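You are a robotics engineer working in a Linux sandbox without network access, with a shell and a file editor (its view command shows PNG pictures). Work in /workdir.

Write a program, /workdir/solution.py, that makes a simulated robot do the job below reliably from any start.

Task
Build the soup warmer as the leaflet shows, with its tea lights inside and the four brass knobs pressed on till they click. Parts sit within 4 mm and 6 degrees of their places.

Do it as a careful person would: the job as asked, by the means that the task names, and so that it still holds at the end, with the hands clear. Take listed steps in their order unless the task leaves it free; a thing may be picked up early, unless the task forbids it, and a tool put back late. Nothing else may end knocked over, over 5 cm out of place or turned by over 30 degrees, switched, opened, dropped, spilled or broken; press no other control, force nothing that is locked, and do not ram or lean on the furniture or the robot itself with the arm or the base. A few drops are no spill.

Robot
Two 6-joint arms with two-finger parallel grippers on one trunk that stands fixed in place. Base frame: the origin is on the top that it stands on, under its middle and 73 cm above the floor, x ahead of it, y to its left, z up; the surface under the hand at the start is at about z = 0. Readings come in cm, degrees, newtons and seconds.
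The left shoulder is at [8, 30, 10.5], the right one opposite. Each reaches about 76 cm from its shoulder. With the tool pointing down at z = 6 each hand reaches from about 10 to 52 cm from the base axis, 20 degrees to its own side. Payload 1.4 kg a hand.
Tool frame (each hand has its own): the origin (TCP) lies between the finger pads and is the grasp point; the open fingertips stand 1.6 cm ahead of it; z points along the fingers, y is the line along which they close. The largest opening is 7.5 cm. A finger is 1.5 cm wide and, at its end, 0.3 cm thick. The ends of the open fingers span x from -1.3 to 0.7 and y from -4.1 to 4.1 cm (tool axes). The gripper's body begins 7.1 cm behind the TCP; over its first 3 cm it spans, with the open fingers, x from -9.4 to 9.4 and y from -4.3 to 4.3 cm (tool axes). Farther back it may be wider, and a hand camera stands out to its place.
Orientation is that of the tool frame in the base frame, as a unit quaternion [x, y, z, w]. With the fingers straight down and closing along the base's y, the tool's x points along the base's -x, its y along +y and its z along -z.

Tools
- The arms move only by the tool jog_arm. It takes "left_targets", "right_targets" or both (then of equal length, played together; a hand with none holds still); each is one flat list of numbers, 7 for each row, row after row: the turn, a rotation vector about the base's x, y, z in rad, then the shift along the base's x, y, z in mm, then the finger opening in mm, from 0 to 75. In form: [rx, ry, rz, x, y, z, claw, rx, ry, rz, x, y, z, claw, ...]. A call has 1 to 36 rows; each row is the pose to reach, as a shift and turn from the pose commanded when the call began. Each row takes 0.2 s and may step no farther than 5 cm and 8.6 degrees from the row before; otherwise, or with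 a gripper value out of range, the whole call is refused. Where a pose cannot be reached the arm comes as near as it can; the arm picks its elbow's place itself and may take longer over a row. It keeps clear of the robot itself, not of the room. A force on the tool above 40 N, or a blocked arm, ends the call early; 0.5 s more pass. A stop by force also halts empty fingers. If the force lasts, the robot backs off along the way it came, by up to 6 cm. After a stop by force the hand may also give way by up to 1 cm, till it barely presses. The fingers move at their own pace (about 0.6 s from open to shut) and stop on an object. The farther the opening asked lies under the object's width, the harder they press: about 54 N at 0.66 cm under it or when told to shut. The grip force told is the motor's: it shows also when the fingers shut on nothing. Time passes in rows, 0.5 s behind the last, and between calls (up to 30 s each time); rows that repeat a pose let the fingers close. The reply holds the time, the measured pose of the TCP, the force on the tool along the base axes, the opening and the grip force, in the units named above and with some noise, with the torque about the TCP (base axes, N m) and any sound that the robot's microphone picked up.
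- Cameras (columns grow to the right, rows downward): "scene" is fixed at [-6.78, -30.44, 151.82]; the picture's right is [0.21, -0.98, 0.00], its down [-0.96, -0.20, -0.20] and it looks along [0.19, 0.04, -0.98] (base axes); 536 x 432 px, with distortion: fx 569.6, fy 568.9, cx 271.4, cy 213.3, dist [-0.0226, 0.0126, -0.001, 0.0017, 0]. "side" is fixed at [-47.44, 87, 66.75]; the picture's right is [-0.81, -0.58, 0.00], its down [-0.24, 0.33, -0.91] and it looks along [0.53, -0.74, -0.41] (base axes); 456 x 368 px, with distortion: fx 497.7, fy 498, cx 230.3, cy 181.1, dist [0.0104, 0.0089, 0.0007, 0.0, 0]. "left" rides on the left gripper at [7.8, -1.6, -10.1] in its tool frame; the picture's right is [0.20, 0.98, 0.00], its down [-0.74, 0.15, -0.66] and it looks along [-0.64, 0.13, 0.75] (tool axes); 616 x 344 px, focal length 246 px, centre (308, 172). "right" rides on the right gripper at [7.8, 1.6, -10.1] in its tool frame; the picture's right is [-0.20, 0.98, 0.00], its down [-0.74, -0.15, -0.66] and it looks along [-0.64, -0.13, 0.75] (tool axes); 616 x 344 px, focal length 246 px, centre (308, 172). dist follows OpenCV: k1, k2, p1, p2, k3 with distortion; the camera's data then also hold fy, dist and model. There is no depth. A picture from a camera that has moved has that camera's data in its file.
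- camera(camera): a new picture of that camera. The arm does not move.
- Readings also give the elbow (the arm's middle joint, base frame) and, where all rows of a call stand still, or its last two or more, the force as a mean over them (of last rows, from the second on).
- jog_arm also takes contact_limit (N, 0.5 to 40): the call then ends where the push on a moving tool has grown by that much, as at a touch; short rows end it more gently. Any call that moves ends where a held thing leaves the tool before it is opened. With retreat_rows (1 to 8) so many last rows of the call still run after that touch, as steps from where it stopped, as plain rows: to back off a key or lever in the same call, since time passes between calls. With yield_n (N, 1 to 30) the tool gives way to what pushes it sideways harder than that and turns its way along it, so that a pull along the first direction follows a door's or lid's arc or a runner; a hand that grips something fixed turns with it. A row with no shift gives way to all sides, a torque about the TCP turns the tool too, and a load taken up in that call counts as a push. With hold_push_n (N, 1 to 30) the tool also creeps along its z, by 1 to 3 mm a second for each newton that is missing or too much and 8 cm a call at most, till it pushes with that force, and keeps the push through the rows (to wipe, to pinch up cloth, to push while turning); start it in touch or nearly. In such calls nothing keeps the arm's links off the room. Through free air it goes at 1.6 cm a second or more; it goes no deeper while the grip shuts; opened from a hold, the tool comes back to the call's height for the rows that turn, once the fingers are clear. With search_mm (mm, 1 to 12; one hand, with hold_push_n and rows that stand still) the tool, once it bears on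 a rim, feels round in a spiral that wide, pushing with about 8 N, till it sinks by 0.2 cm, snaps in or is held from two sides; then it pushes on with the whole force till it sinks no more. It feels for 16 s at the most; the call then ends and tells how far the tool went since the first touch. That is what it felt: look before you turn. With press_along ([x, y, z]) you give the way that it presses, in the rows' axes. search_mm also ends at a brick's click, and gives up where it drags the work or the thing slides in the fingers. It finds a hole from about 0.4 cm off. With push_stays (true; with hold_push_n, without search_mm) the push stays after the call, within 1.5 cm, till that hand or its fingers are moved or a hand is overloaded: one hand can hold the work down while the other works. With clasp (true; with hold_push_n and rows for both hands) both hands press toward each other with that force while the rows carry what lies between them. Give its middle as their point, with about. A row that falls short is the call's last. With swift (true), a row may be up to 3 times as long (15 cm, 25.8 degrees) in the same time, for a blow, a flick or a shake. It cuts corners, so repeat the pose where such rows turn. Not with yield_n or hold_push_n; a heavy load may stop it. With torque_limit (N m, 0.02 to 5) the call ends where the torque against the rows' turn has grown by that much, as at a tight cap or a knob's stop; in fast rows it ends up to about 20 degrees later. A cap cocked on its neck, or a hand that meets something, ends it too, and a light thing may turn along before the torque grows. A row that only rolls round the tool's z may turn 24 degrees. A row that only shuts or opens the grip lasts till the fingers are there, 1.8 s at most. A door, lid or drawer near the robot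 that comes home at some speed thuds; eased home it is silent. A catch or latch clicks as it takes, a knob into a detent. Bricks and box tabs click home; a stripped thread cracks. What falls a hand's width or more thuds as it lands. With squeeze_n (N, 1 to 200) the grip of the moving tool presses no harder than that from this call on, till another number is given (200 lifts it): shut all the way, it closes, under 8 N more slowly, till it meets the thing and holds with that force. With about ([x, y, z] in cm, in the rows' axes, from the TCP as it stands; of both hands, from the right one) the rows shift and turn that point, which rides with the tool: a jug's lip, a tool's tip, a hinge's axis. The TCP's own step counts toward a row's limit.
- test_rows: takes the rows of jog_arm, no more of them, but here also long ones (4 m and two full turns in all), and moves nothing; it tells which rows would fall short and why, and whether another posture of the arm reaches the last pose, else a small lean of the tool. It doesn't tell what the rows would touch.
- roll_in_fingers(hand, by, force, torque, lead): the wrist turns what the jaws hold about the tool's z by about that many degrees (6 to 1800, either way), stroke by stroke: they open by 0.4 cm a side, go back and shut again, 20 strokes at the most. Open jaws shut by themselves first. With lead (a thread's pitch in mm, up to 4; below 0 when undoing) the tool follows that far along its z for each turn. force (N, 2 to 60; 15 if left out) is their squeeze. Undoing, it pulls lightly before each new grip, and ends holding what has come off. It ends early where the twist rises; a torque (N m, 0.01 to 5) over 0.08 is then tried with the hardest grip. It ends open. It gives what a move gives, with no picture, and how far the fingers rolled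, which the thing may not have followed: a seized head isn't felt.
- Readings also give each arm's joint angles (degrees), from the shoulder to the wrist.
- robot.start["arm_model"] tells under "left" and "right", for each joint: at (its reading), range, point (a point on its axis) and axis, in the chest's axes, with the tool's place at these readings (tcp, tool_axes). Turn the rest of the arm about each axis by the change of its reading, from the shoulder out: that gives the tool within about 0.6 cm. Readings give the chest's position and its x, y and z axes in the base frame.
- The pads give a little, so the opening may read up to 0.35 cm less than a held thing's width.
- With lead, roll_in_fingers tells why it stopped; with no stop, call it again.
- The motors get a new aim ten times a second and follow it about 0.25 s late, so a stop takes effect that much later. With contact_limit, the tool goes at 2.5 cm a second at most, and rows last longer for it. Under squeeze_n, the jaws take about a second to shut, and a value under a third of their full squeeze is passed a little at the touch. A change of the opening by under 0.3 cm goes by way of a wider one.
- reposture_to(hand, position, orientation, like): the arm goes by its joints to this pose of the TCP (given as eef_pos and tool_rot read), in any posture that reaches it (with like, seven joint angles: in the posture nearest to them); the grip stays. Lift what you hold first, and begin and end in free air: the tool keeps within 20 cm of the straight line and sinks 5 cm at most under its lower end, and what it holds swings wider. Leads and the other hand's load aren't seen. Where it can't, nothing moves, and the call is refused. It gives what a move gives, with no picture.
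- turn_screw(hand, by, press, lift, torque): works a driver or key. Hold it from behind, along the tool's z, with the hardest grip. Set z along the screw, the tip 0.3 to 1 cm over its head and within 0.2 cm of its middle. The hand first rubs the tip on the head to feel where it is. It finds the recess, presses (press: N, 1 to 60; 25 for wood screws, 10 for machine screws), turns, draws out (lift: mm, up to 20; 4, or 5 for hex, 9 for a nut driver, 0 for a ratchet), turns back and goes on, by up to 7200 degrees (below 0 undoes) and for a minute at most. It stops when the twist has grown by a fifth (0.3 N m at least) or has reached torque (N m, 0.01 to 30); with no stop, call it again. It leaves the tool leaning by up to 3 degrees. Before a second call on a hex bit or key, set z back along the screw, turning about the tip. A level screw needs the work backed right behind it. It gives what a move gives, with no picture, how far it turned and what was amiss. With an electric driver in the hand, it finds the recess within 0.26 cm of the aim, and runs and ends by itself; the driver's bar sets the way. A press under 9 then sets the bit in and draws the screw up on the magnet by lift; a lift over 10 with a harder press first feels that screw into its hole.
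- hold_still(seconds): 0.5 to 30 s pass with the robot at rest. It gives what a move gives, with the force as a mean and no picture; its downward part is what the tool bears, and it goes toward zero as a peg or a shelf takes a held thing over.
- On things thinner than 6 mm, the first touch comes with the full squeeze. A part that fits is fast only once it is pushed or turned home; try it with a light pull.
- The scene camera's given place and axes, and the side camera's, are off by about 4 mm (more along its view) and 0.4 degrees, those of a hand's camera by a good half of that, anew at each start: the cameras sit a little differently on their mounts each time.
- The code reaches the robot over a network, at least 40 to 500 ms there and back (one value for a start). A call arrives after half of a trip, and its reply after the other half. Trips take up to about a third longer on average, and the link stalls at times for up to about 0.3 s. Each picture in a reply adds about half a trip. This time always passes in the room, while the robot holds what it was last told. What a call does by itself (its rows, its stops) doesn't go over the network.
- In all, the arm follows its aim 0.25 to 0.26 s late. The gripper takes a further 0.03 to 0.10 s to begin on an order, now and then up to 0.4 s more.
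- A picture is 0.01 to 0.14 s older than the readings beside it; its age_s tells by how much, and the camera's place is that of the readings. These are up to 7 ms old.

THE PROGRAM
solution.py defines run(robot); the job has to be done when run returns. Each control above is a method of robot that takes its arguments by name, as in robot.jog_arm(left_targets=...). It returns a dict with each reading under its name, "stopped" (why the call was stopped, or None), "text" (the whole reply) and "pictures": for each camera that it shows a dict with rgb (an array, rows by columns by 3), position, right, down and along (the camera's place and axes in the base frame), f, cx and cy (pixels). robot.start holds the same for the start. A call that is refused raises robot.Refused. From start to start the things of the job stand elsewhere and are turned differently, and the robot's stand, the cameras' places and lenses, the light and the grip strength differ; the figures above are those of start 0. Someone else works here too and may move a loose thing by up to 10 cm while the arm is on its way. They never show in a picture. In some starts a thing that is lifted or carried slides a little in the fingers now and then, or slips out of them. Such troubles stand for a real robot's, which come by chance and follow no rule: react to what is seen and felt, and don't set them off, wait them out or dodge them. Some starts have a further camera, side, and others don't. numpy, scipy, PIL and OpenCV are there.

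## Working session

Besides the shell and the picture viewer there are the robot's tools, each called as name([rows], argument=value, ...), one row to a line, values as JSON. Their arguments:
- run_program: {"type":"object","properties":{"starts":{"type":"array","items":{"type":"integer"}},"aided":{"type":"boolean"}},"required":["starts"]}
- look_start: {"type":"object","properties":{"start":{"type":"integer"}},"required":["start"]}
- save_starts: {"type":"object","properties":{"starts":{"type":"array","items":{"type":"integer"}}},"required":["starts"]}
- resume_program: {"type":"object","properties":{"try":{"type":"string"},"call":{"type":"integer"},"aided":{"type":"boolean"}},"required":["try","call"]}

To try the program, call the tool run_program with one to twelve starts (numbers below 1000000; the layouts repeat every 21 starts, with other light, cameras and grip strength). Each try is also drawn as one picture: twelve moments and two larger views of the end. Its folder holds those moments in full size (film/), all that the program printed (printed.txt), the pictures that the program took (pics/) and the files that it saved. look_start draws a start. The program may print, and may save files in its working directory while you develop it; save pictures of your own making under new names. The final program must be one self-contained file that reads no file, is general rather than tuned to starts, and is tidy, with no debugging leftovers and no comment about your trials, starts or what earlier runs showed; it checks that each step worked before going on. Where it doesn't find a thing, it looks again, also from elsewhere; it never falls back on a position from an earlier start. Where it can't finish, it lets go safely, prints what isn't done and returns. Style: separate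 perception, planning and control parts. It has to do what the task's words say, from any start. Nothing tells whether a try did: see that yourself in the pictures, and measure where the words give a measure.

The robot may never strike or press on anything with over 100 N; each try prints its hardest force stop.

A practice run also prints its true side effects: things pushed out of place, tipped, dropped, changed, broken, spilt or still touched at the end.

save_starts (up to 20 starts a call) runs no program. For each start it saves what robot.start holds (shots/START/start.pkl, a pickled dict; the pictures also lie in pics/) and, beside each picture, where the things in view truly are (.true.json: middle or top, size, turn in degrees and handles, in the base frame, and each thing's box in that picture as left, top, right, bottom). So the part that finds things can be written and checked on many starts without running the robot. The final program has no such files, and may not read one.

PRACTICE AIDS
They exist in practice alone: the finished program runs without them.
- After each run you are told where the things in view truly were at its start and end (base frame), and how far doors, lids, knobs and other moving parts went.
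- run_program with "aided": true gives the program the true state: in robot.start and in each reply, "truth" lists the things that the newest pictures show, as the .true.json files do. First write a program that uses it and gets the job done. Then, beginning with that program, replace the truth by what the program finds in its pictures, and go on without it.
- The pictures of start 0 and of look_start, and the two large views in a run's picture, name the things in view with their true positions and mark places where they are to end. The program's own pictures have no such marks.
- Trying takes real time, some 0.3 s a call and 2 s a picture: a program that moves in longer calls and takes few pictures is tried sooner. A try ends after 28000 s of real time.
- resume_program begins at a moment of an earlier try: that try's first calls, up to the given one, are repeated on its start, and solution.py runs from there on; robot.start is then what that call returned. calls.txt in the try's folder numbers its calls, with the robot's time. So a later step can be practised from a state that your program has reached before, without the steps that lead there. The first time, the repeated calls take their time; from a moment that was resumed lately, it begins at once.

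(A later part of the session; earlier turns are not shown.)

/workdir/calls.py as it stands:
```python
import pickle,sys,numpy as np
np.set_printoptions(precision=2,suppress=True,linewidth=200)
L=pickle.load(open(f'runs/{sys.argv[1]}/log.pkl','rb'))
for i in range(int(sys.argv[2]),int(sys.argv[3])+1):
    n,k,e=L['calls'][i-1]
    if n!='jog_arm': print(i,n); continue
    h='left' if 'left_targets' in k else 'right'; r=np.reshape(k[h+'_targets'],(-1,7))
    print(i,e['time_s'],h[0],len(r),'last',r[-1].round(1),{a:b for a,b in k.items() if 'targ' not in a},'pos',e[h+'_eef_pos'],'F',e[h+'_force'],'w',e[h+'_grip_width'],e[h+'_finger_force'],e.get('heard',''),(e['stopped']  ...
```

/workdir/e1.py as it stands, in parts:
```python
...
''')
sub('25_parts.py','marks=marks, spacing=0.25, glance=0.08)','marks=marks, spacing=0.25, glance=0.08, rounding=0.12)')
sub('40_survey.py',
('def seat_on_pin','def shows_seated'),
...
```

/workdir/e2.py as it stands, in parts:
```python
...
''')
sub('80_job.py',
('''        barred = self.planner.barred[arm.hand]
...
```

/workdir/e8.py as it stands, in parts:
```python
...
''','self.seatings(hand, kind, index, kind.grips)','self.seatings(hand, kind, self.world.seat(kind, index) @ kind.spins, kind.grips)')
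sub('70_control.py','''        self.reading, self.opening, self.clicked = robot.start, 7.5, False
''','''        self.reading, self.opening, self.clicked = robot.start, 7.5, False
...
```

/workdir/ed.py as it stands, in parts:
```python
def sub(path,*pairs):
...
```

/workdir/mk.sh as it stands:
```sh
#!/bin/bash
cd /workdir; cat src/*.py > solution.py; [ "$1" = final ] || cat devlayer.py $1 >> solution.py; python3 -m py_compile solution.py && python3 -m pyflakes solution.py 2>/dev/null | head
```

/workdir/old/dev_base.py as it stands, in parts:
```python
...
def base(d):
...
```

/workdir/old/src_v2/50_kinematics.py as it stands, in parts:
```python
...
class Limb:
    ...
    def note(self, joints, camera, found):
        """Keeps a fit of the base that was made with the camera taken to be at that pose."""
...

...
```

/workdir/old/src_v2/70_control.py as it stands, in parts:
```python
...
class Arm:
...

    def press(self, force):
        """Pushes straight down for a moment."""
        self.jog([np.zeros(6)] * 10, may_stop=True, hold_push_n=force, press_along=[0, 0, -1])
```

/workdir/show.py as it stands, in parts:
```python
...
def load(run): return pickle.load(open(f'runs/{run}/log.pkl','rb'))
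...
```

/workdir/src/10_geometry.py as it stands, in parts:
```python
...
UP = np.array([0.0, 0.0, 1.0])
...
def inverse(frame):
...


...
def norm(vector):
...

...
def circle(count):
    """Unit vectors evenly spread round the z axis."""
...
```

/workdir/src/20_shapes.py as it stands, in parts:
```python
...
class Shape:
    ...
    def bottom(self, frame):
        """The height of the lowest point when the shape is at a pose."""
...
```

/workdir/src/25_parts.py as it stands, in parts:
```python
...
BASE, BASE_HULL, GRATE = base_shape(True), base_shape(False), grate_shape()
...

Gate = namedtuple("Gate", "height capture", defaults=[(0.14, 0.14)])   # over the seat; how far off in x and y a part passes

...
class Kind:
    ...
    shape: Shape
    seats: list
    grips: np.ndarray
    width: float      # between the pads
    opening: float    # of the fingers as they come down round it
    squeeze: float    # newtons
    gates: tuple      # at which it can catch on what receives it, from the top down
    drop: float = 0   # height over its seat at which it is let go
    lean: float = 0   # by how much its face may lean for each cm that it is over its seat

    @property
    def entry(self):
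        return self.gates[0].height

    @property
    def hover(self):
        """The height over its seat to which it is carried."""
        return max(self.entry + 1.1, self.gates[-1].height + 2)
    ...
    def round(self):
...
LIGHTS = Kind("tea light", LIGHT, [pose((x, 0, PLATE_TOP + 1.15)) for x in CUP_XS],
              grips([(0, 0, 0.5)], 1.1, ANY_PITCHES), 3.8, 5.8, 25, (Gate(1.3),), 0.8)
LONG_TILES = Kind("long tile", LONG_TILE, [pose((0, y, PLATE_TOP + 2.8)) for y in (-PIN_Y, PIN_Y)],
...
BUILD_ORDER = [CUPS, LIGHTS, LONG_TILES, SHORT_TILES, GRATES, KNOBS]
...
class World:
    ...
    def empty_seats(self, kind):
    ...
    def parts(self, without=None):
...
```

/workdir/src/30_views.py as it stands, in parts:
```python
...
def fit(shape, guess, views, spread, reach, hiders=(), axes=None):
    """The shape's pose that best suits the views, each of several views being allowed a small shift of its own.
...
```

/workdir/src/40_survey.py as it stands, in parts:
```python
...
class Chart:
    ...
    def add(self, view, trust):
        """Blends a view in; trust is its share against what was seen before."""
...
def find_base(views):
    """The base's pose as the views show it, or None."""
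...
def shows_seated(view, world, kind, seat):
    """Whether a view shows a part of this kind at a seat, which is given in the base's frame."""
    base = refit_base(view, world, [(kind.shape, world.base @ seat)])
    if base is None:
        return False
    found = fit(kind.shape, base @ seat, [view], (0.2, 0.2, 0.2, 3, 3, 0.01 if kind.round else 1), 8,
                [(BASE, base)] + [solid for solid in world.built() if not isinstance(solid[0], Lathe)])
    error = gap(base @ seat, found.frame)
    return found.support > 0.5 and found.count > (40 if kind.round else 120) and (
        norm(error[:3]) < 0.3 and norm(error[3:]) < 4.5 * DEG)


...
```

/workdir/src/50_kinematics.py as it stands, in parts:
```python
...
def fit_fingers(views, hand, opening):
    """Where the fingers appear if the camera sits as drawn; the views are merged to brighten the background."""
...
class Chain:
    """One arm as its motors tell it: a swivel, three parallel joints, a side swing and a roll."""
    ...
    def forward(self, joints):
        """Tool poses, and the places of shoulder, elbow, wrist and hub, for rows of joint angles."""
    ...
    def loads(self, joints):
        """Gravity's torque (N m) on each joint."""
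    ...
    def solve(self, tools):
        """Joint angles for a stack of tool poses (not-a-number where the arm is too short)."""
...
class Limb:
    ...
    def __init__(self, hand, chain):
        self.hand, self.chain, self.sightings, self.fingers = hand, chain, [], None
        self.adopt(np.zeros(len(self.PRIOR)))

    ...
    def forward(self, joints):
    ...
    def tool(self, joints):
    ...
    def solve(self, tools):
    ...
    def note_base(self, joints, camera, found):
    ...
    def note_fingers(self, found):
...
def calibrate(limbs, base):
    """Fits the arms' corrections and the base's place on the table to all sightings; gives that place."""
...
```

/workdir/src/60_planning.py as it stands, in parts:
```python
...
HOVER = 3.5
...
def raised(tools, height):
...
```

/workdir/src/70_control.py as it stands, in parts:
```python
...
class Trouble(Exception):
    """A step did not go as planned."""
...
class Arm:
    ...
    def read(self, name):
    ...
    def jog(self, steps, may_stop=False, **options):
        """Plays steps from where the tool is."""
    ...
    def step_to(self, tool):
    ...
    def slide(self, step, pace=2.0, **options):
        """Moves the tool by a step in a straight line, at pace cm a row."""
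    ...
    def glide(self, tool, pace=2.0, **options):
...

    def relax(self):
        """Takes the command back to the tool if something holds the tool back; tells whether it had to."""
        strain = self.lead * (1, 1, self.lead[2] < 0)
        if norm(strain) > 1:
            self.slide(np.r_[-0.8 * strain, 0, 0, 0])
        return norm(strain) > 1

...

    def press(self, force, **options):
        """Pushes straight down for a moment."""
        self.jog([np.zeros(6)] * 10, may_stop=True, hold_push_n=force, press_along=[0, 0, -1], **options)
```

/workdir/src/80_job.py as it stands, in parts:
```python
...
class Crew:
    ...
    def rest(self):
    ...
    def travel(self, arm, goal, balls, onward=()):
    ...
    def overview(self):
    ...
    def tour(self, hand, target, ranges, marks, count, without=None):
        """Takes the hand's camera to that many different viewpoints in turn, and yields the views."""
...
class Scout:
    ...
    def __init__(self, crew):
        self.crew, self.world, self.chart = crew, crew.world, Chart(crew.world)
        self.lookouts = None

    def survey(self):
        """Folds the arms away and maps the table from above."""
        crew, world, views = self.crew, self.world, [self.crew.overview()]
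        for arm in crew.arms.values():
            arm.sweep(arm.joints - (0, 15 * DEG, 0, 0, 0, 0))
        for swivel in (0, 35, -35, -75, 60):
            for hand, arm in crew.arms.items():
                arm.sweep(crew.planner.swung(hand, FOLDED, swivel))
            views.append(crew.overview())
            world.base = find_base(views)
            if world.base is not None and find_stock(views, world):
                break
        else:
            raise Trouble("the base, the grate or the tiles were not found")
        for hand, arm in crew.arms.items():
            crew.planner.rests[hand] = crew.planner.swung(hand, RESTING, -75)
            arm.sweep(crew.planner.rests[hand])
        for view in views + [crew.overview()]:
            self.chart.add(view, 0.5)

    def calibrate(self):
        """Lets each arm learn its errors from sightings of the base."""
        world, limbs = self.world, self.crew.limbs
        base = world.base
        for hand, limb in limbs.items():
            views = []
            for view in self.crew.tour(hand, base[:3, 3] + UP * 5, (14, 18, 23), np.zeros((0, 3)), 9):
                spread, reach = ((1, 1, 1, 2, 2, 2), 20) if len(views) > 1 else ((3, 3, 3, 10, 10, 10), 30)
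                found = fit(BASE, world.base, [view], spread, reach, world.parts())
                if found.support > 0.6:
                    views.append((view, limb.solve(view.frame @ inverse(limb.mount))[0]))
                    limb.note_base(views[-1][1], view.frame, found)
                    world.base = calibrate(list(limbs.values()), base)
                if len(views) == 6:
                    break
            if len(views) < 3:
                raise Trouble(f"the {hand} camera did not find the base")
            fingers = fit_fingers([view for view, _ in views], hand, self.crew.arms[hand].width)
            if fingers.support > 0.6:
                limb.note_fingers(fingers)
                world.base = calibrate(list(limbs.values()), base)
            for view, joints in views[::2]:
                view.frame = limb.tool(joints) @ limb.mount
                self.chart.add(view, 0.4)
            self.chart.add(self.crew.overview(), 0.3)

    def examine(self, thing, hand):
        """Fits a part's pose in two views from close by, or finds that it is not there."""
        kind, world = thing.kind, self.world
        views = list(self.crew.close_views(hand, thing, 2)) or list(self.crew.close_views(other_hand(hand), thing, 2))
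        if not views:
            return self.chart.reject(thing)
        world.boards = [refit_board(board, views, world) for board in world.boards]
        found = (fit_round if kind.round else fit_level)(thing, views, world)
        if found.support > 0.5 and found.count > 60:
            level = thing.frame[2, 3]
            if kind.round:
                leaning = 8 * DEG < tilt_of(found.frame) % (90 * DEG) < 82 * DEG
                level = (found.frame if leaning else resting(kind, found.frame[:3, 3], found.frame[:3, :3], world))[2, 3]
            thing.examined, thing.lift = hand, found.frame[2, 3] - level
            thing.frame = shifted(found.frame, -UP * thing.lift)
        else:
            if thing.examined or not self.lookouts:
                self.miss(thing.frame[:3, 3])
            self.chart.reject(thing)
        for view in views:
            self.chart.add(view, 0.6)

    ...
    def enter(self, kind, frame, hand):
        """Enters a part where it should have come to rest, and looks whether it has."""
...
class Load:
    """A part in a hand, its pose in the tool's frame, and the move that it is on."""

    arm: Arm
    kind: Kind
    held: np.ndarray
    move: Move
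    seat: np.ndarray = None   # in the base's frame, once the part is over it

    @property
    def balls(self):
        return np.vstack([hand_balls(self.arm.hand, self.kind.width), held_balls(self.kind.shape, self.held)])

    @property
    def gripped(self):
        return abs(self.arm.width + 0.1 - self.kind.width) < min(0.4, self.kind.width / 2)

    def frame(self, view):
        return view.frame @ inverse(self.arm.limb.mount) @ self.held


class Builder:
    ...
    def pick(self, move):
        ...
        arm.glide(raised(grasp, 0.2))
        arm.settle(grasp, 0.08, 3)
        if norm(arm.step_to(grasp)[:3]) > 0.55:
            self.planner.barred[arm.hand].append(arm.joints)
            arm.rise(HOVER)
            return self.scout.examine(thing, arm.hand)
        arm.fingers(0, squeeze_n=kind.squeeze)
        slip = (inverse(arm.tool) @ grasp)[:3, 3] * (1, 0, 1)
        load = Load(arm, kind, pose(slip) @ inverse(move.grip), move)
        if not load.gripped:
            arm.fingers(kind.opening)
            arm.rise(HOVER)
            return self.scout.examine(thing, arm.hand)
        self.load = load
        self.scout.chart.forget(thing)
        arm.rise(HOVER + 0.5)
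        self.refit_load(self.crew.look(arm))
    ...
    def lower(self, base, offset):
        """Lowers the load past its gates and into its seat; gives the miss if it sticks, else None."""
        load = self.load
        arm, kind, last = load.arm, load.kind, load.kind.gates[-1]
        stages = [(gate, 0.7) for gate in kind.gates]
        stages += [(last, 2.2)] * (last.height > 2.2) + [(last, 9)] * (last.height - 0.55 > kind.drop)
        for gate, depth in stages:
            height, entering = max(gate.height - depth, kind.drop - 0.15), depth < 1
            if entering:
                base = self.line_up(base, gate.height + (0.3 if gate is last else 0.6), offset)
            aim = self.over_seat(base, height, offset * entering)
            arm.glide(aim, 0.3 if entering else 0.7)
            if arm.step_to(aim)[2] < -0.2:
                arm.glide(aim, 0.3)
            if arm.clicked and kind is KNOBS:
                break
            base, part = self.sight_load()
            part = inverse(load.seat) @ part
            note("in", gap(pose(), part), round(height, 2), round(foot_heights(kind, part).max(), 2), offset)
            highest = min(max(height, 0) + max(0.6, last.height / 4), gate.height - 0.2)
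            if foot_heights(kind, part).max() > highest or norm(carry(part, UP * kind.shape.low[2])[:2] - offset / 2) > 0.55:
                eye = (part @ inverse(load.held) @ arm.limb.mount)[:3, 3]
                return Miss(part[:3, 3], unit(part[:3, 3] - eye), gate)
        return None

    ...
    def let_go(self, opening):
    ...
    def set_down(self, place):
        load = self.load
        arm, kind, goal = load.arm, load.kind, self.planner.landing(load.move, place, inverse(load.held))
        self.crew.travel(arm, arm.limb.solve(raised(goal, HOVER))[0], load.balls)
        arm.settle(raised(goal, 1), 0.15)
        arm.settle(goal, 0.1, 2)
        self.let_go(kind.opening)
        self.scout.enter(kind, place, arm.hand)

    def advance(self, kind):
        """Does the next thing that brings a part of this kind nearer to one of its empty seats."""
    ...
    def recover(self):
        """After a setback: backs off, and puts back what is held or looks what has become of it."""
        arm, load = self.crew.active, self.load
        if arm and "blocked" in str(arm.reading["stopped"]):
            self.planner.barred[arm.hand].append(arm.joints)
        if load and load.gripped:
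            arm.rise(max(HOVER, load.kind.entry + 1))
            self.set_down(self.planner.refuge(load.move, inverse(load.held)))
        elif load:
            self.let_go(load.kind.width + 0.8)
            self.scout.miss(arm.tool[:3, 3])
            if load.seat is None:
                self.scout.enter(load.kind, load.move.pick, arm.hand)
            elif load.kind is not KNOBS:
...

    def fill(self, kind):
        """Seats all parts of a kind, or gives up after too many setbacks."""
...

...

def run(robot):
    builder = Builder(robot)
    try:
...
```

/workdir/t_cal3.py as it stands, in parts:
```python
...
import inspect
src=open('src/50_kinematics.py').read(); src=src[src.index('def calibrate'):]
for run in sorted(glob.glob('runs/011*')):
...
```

```bash
cd /workdir; python3 - <<'E'
import pickle
D=pickle.load(open('ref.pkl','rb')); n=0
for run,i,h,q,j,why,op,t,cv in D:
    if why:
        n+=1
        if n%5==1: print(run,i,len(q),op,repr(t[:420]))
L=pickle.load(open('runs/025_start8/log.pkl','rb')); print({k:v for k,v in L['calls'][735][2].items() if k not in('truth','text')})
E
python3 calls.py 025_start8 812 820 | cut -c1-150;  python3 calls.py 025_start8 838 847 | cut -c1-150
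```

```text
025_start11 109 36 7.5 "left hand would fall short: row 36 (row 36: the arm would meet the robot's body; short by 0.4 cm and 1.0 degrees; no clear posture reaches the last pose from here; it does with the tool turned by [15.0, 1.0, 1.0] degrees about the base axes)"
025_start11 118 36 7.5 "left hand would fall short: row 36 (row 36: the arm would meet the robot's body; short by 0.3 cm and 2.0 degrees; no clear posture reaches the last pose from here; it does with the tool turned by [12.0, 7.0, -5.0] degrees about the base axes)"
025_start19 945 36 3.8 "right hand would fall short: row 24, 25, 26, 27, 28, 29, 30, 31, 32, 33, 34, 35, 36 (row 24: the arm would meet the robot's body; short by 1.4 cm and 9.0 degrees; no clear posture reaches the last pose from here)"
025_start20 279 36 7.5 "left hand would fall short: row 13, 14, 15, 16, 17, 18, 19, 20, 21, 22, 23, 24, 25, 26, 27, 28, 29, 30, 31, 32, 33, 34, 35, 36 (row 13: the arm would meet the robot's body; short by 0.1 cm and 4.0 degrees; no clear posture reaches the last pose from here; it does with the tool turned by [7.0, 13.0, 0.0] degrees about the base axes)"
025_start8 736 36 3.8 "right hand would fall short: row 20, 21, 22, 23, 24, 25, 26, 27, 28, 29, 30, 31, 32, 33, 34, 35, 36 (row 20: the arm would meet the robot's body; short by 0.3 cm and 0.0 degrees; no clear posture reaches the last pose from here)"
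025_start8 741 36 3.8 "right hand would fall short: row 22, 23, 24, 25, 26, 27, 28, 29, 30, 31, 32, 33, 34, 35, 36 (row 22: the arm would meet the robot's body; short by 0.4 cm and 0.0 degrees; no clear posture reaches the last pose from here)"
025_start8 746 36 3.8 "right hand would fall short: row 25, 26, 27, 28, 29, 30, 31, 32, 33, 34, 35, 36 (row 25: the arm would meet the robot's body; short by 0.4 cm and 0.0 degrees; no clear posture reaches the last pose from here)"
025_start8 751 36 3.8 "right hand would fall short: row 25, 26, 27, 28, 29, 30, 31, 32, 33, 34, 35, 36 (row 25: the arm would meet the robot's body; short by 0.3 cm and 0.0 degrees; no clear posture reaches the last pose from here)"
025_start8 756 36 3.8 "right hand would fall short: row 28, 29, 30, 31, 32, 33, 34, 35, 36 (row 28: the arm would meet the robot's body; short by 0.6 cm and 0.0 degrees; no clear posture reaches the last pose from here; it does with the tool turned by [29.0, -1.0, -9.0] degrees about the base axes)"
025_start8 829 36 3.8 "right hand would fall short: row 22, 23, 24, 25, 26, 27, 28, 29, 30, 31, 32, 33, 34, 35, 36 (row 22: the arm would meet the robot's body; short by 0.7 cm and 0.0 degrees; no clear posture reaches the last pose from here; it does with the tool turned by [2.0, 15.0, 0.0] degrees about the base axes)"
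025_start8 834 36 3.8 "right hand would fall short: row 23, 24, 25, 26, 27, 28, 29, 30, 31, 32, 33, 34, 35, 36 (row 23: the arm would meet the robot's body; short by 0.4 cm and 1.0 degrees; no clear posture reaches the last pose from here)"
{'stopped': None, 'right hand would fall short': "row 20, 21, 22, 23, 24, 25, 26, 27, 28, 29, 30, 31, 32, 33, 34, 35, 36 (row 20: the arm would meet the robot's body; short by 0.3 cm and 0.0 degrees; no clear posture reaches the last pose from here)"}
812 camera
813 1379.2 r 1 last [ 0.   0.   0.  -0.6  4.9 -5.2 38. ] {} pos [8.96, -45.55, 4.96] F [0.5, 0.1, 0.3] w 3.79 0.1  
814 1380.1 r 1 last [-0.  -0.   0.   0.8 -1.4 -1.4 38. ] {} pos [9.06, -45.57, 4.78] F [-0.7, -0.1, 0.1] w 3.79 0.0  
815 1381.6 r 4 last [ -0.    0.    0.    0.5  12.5 -24.4  38. ] {} pos [9.14, -44.62, 2.76] F [1.1, -6.1, 4.2] w 3.79 0.1  
816 1382.5 r 1 last [ 0.  -0.  -0.  -0.2  4.  -6.  38. ] {} pos [9.11, -44.59, 2.71] F [4.9, -5.7, 8.8] w 3.78 0.2  
817 1383.3 r 1 last [ 0.  -0.  -0.   0.1  3.7 -5.5 38. ] {} pos [9.03, -44.53, 2.64] F [7.5, -4.7, 13.4] w 3.71 0.0  
818 1384.2 r 1 last [ 0.   0.   0.  -0.  -8.7  2.3 38. ] {} pos [9.05, -44.68, 2.7] F [5.4, -0.8, 10.3] w 3.74 0.0  
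819 1385.7 r 4 last [ -0.    0.    0.   -0.9 -17.2  30.8  38. ] {} pos [9.16, -46.16, 4.31] F [-0.9, 2.6, -1.0] w 3.8 0.0  
820 test_rows
838 1452.2 r 1 last [ 0.   0.   0.  -1.   4.7 -3.  38. ] {} pos [8.57, -46.07, 5.31] F [0.3, 0.0, 0.8] w 3.79 0.0  
839 camera
840 1453.4 r 1 last [-0.   0.   0.   0.5  2.9 -3.2 38. ] {} pos [8.55, -45.72, 5.08] F [0.1, -0.2, 0.5] w 3.79 0.0  
841 1454.9 r 4 last [ -0.   -0.   -0.    1.1  12.9 -25.6  38. ] {} pos [8.73, -44.46, 2.73] F [-1.7, -4.2, 3.8] w 3.79 0.0  
842 1455.8 r 1 last [ 0.  -0.  -0.  -0.6  1.2 -3.9 38. ] {} pos [8.68, -44.48, 2.71] F [1.5, -3.1, 6.4] w 3.78 0.1  
843 1456.7 r 1 last [ 0.  -0.  -0.  -0.1  1.4 -3.7 38. ] {} pos [8.72, -44.48, 2.65] F [-1.0, -2.6, 10.4] w 3.75 0.1  
844 1457.6 r 1 last [ 0.   0.  -0.  -0.5  1.4 -3.1 38. ] {} pos [8.6, -44.48, 2.64] F [3.8, -6.4, 13.1] w 3.75 0.1  
845 1458.7 r 1 last [0. 0. 0. 0. 0. 0. 0.] {'squeeze_n': 200} pos [8.61, -44.07, 2.37] F [0.4, -3.4, 9.6] w 2.07 60.0  
846 1460.3 r 5 last [ -0.    0.    0.   -0.7 -19.7  35.    0. ] {} pos [8.55, -45.93, 4.64] F [-0.1, 1.0, -0.7] w 2.07 59.9  
847 camera
```

```bash
cd /workdir; cat > t_ref3.py <<'E'
import pickle,glob,sys,re
exec(''.join(open(f).read() for f in sorted(glob.glob('src/*.py'))))
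np.set_printoptions(precision=1,suppress=True,linewidth=200)
D=pickle.load(open('ref.pkl','rb')); A=[];B=[]
for run,i,h,q,j,why,op,t,cv in D:
    c=Chain.__new__(Chain); vars(c).update(pickle.loads(cv))
    ok=np.isfinite(q).all(1); T=c.forward(np.nan_to_num(q))[0]; T[:,:3,3]-=c.foot
    near=np.linalg.norm(T[:,:3,3],axis=1)<21
    A+=list(T[:j][near[:j]&ok[:j]])
    if why and 'body' in why and near[j] and T[j,1,3]<0: B.append(T[j])
A=np.array(A);B=np.array(B); print(len(A),len(B))
def box(P,lo,hi): return np.linalg.norm(np.maximum(np.maximum(lo-P,P-hi),0),axis=-1)
res=[]
for x in range(-8,5,1):
  for z in range(-12,3,1):
    a=A[:,:3]@(x,0,z,1); b=B[:,:3]@(x,0,z,1)
    for hx in (0,2,4):
      for hy in (5,7,9,10.6):
        for hz in (0,1,2,4,7):
            lo,hi=np.array([-hx,-hy,0]),np.array([hx,hy,hz]); da,db=box(a,lo,hi),box(b,lo,hi); th=np.percentile(db,90)
            res.append(((da<th).sum(),x,z,hx,hy,hz,th.round(1),db.std().round(2),da.min().round(1)))
for r in sorted(res)[:8]: print(*r)
res=[]
for x in range(-8,5,1):
  for z in range(-12,3,1):
    a=A[:,:3]@(x,0,z,1); b=B[:,:3]@(x,0,z,1)
    for c in itertools.product((-4,-2,0,2),(-6,-8,-10,-12),(-2,0,2,4)):
            da,db=np.linalg.norm(a-c,axis=1),np.linalg.norm(b-c,axis=1); th=np.percentile(db,90)
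            res.append(((da<th).sum(),x,z,c,th.round(1),db.std().round(2),da.min().round(1)))
for r in sorted(res)[:8]: print(*r)
print('plus side', np.sort(np.linalg.norm(A[:,:3,3]-(0,10,0),axis=1))[:5])
E
OMP_NUM_THREADS=1 python3 t_ref3.py
```

```text
5468 49
107 -2 -1 2 10.6 4 6.2 0.52 5.2
115 -3 -2 2 9 4 8.3 0.64 7.2
116 -1 0 0 9 4 7.1 0.49 6.0
123 -3 -1 2 10.6 4 6.7 0.7 5.1
125 -3 -2 2 10.6 4 7.3 0.68 5.8
137 -3 -3 2 9 4 8.9 0.64 7.6
137 -1 0 2 10.6 4 5.4 0.47 4.2
141 -2 0 0 9 4 7.6 0.7 6.0
125 -1 0 (0, -10, 4) 6.3 0.55 5.2
126 -1 -1 (0, -8, 4) 8.4 0.46 7.1
128 -1 0 (0, -8, 2) 8.7 0.45 7.2
130 -1 0 (0, -8, 4) 8.0 0.47 6.9
133 -1 -2 (0, -8, 4) 8.8 0.51 7.0
134 -1 1 (0, -8, 2) 8.3 0.49 6.9
135 -2 -1 (0, -8, 4) 8.8 0.61 7.4
136 -2 0 (0, -8, 4) 8.5 0.66 6.8
plus side [7.2 7.3 7.4 7.4 7.5]
```

```bash
cd /workdir; cat ed.py; cat > e20.py <<'E'
from ed import sub
sub('25_parts.py',
'''    lean: float = 0   # by how much its face may lean for each cm that it is over its seat
''','''    play: float = 0   # how far it can shift once it is let go
    lean: float = 0   # by how much its face may lean for each cm that it is over its seat
''',
'(Gate(1.3),), 0.8)','(Gate(1.3),), drop=0.8, play=0.2)',
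'defaults=[(0.14, 0.14)])','defaults=[(0.18, 0.18)])')
sub('40_survey.py','norm(error[:3]) < 0.3 and','norm(error[:3]) < 0.3 + kind.play and')
sub('70_control.py',
'''    def relax(self):''','''    def wriggle(self, tool):
        """Moves the tool to a pose in small circles, so that a part that rests on a rim finds its way in."""
        shares = np.linspace(0, 1, 19)[1:, None]
        circling = 0.22 * np.sin(math.pi * shares) * np.tile(circle(9), (2, 1))
        self.jog(np.minimum(4 * shares, 1) * self.step_to(tool) + np.pad(circling, ((0, 0), (0, 3))))

    def relax(self):''',
'def press(self, force, **options):','def press(self, force):',
'press_along=[0, 0, -1], **options)','press_along=[0, 0, -1])')
sub('80_job.py',
'''        self.lookouts = None

    def survey''','''        self.lookouts, self.surveyed_base = None, None

    def survey''',
'''            world.base = find_base(views)
            if world.base is not None and''','''            world.base = self.surveyed_base = find_base(views)
            if world.base is not None and''',
('    def calibrate(self):','    def examine(self, thing, hand):'),'''    def calibrate(self, hand):
        """Lets an arm learn its errors from sightings of the base."""
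        world, limb, limbs, views = self.world, self.crew.limbs[hand], list(self.crew.limbs.values()), []
        for view in self.crew.tour(hand, self.surveyed_base[:3, 3] + UP * 5, (14, 18, 23), np.zeros((0, 3)), 9):
            spread, reach = ((1, 1, 1, 2, 2, 2), 20) if len(views) > 1 else ((3, 3, 3, 10, 10, 10), 30)
            found = fit(BASE, world.base, [view], spread, reach, world.parts())
            if found.support > 0.6:
                views.append((view, limb.solve(view.frame @ inverse(limb.mount))[0]))
                limb.note_base(views[-1][1], view.frame, found)
                world.base = calibrate(limbs, self.surveyed_base)
            if len(views) == 6:
                break
        if len(views) < 3:
            raise Trouble(f"the {hand} camera did not find the base")
        fingers = fit_fingers([view for view, _ in views], hand, self.crew.arms[hand].width)
        if fingers.support > 0.6:
            limb.note_fingers(fingers)
            world.base = calibrate(limbs, self.surveyed_base)
        for view, joints in views[::2]:
            view.frame = limb.tool(joints) @ limb.mount
            self.chart.add(view, 0.4)
        self.chart.add(self.crew.overview(), 0.3)
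        limb.calibrated = True

''',
'''    move: Move
    seat: np.ndarray = None ''','''    move: Move
    place: np.ndarray         # where it is first looked for if it slips out
    seat: np.ndarray = None ''',
'inverse(move.grip), move)','inverse(move.grip), move, move.pick)',
'''            if arm.step_to(aim)[2] < -0.2:
                arm.glide(aim, 0.3)
''','''            shortfall = -arm.step_to(aim)[2]
            if entering and shortfall > 0.35:
                note("wriggle", round(shortfall, 2))
                arm.wriggle(aim)
            elif shortfall > 0.2:
                arm.glide(aim, 0.3)
''',
'''        self.crew.travel(arm, arm.limb.solve(raised(goal, HOVER))[0], load.balls)
''','''        load.place, load.seat = place, None
        self.crew.travel(arm, arm.limb.solve(raised(goal, HOVER))[0], load.balls)
''',
'self.scout.enter(load.kind, load.move.pick, arm.hand)','self.scout.enter(load.kind, load.place, arm.hand)',
('    def fill(self, kind):','def run(robot):'),'''    def next_step(self, kind):
        for hand, limb in self.crew.limbs.items():
            if not limb.calibrated:
                return self.scout.calibrate(hand)
        self.advance(kind)

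    def fill(self, kind):
        """Seats all parts of a kind, or gives up after too many setbacks."""
        setbacks, upset = 0, False
        self.scout.lookouts, self.scout.chart.lenience = None, 0
        for _ in range(45 * len(kind.seats)):
            if not self.world.empty_seats(kind):
                return
            try:
                if upset:
                    self.recover()
                else:
                    self.next_step(kind)
                upset = False
            except NoWay:
                upset = self.load is not None
            except Trouble:
                upset, setbacks = True, setbacks + 1
                if setbacks > 8:
                    raise
        raise Trouble(f"a {kind.name} took too many tries")

    def build(self):
        self.scout.survey()
        for kind in BUILD_ORDER:
            self.fill(kind)

    def leave_here(self):
        """Lowers the load straight down until it touches something, and lets go of it."""
        arm, kind = self.load.arm, self.load.kind
        height = kind.shape.bottom(arm.tool @ self.load.held)
        arm.slide(np.r_[-UP * height, 0, 0, 0], may_stop=True, contact_limit=15)
        self.let_go(kind.opening)

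    def stand_down(self):
        """Sets down what may still be held, and takes the hands away."""
        for way_out in (self.recover, self.recover, self.leave_here):
            if self.load:
                with contextlib.suppress(Trouble):
                    way_out()
        for _ in range(3):
            with contextlib.suppress(Trouble):
                return self.crew.rest()
        print("An arm could not be folded away.")


''')
sub('50_kinematics.py','''        self.hand, self.chain, self.sightings, self.fingers = hand, chain, [], None
''','''        self.hand, self.chain = hand, chain
        self.sightings, self.fingers, self.calibrated = [], None, False
''')
E
python3 e20.py; cat src/10_geometry.py | head -45; grep -n "def bottom" -A6 src/20_shapes.py
```

```text
def sub(path,*pairs):
    p='/workdir/src/'+path if not path.endswith('layer.py') and '/' not in path else path; s=open(p).read()
    for a,b in zip(pairs[::2],pairs[1::2]):
        if isinstance(a,tuple):
            i=s.index(a[0]); j=s.index(a[1],i) if a[1] else len(s); s=s[:i]+b+s[j:]
        else:
            assert s.count(a)==1,(s.count(a),a); s=s.replace(a,b)
    open(p,'w').write(s)
"""Builds the soup warmer: cups, tea lights, tiles, grate and knobs, in the leaflet's order."""

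import copy
import itertools
import math
import re
from collections import namedtuple
from dataclasses import dataclass

import cv2
import numpy as np
from scipy.linalg import block_diag
from scipy.sparse.csgraph import dijkstra
from scipy.spatial.transform import Rotation

# =====================================================================================
# GEOMETRY: poses are 4 x 4 matrices, lengths are cm, angles are radians
# =====================================================================================

DEG = math.pi / 180
UP = np.array([0.0, 0.0, 1.0])
HANDS = ("left", "right")
CORNERS = list(itertools.product((-1, 1), repeat=2))


def other_hand(hand):
    return HANDS[hand == "left"]


def turn(vector):
    """Rotation matrix of a rotation vector."""
    return cv2.Rodrigues(np.asarray(vector, float))[0]


def turn_vector(rotation):
    """Rotation vector of a rotation matrix."""
    r = rotation
    axis = np.array([r[2, 1] - r[1, 2], r[0, 2] - r[2, 0], r[1, 0] - r[0, 1]]) / 2
    sine, cosine = math.sqrt(axis @ axis), (r[0, 0] + r[1, 1] + r[2, 2] - 1) / 2
    if cosine < -0.99:
        return Rotation.from_matrix(r).as_rotvec()
    return axis * (math.atan2(sine, cosine) / sine) if sine > 1e-9 else axis


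def pose(place=(0, 0, 0), rotation=None, yaw=None):
44:    def bottom(self, frame):
45-        """The height of the lowest point when the shape is at a pose."""
46-        return carry(frame, self.skin)[:, 2].min()
47-
48-    def distance(self, points):
49-        """Distance of points from the surface, below zero inside."""
50-        least = np.full(len(points), np.inf)
```

```bash
cd /workdir; sed -i 's/^import copy$/import contextlib\nimport copy/' src/10_geometry.py; ./mk.sh
```

```text
(no output)
```

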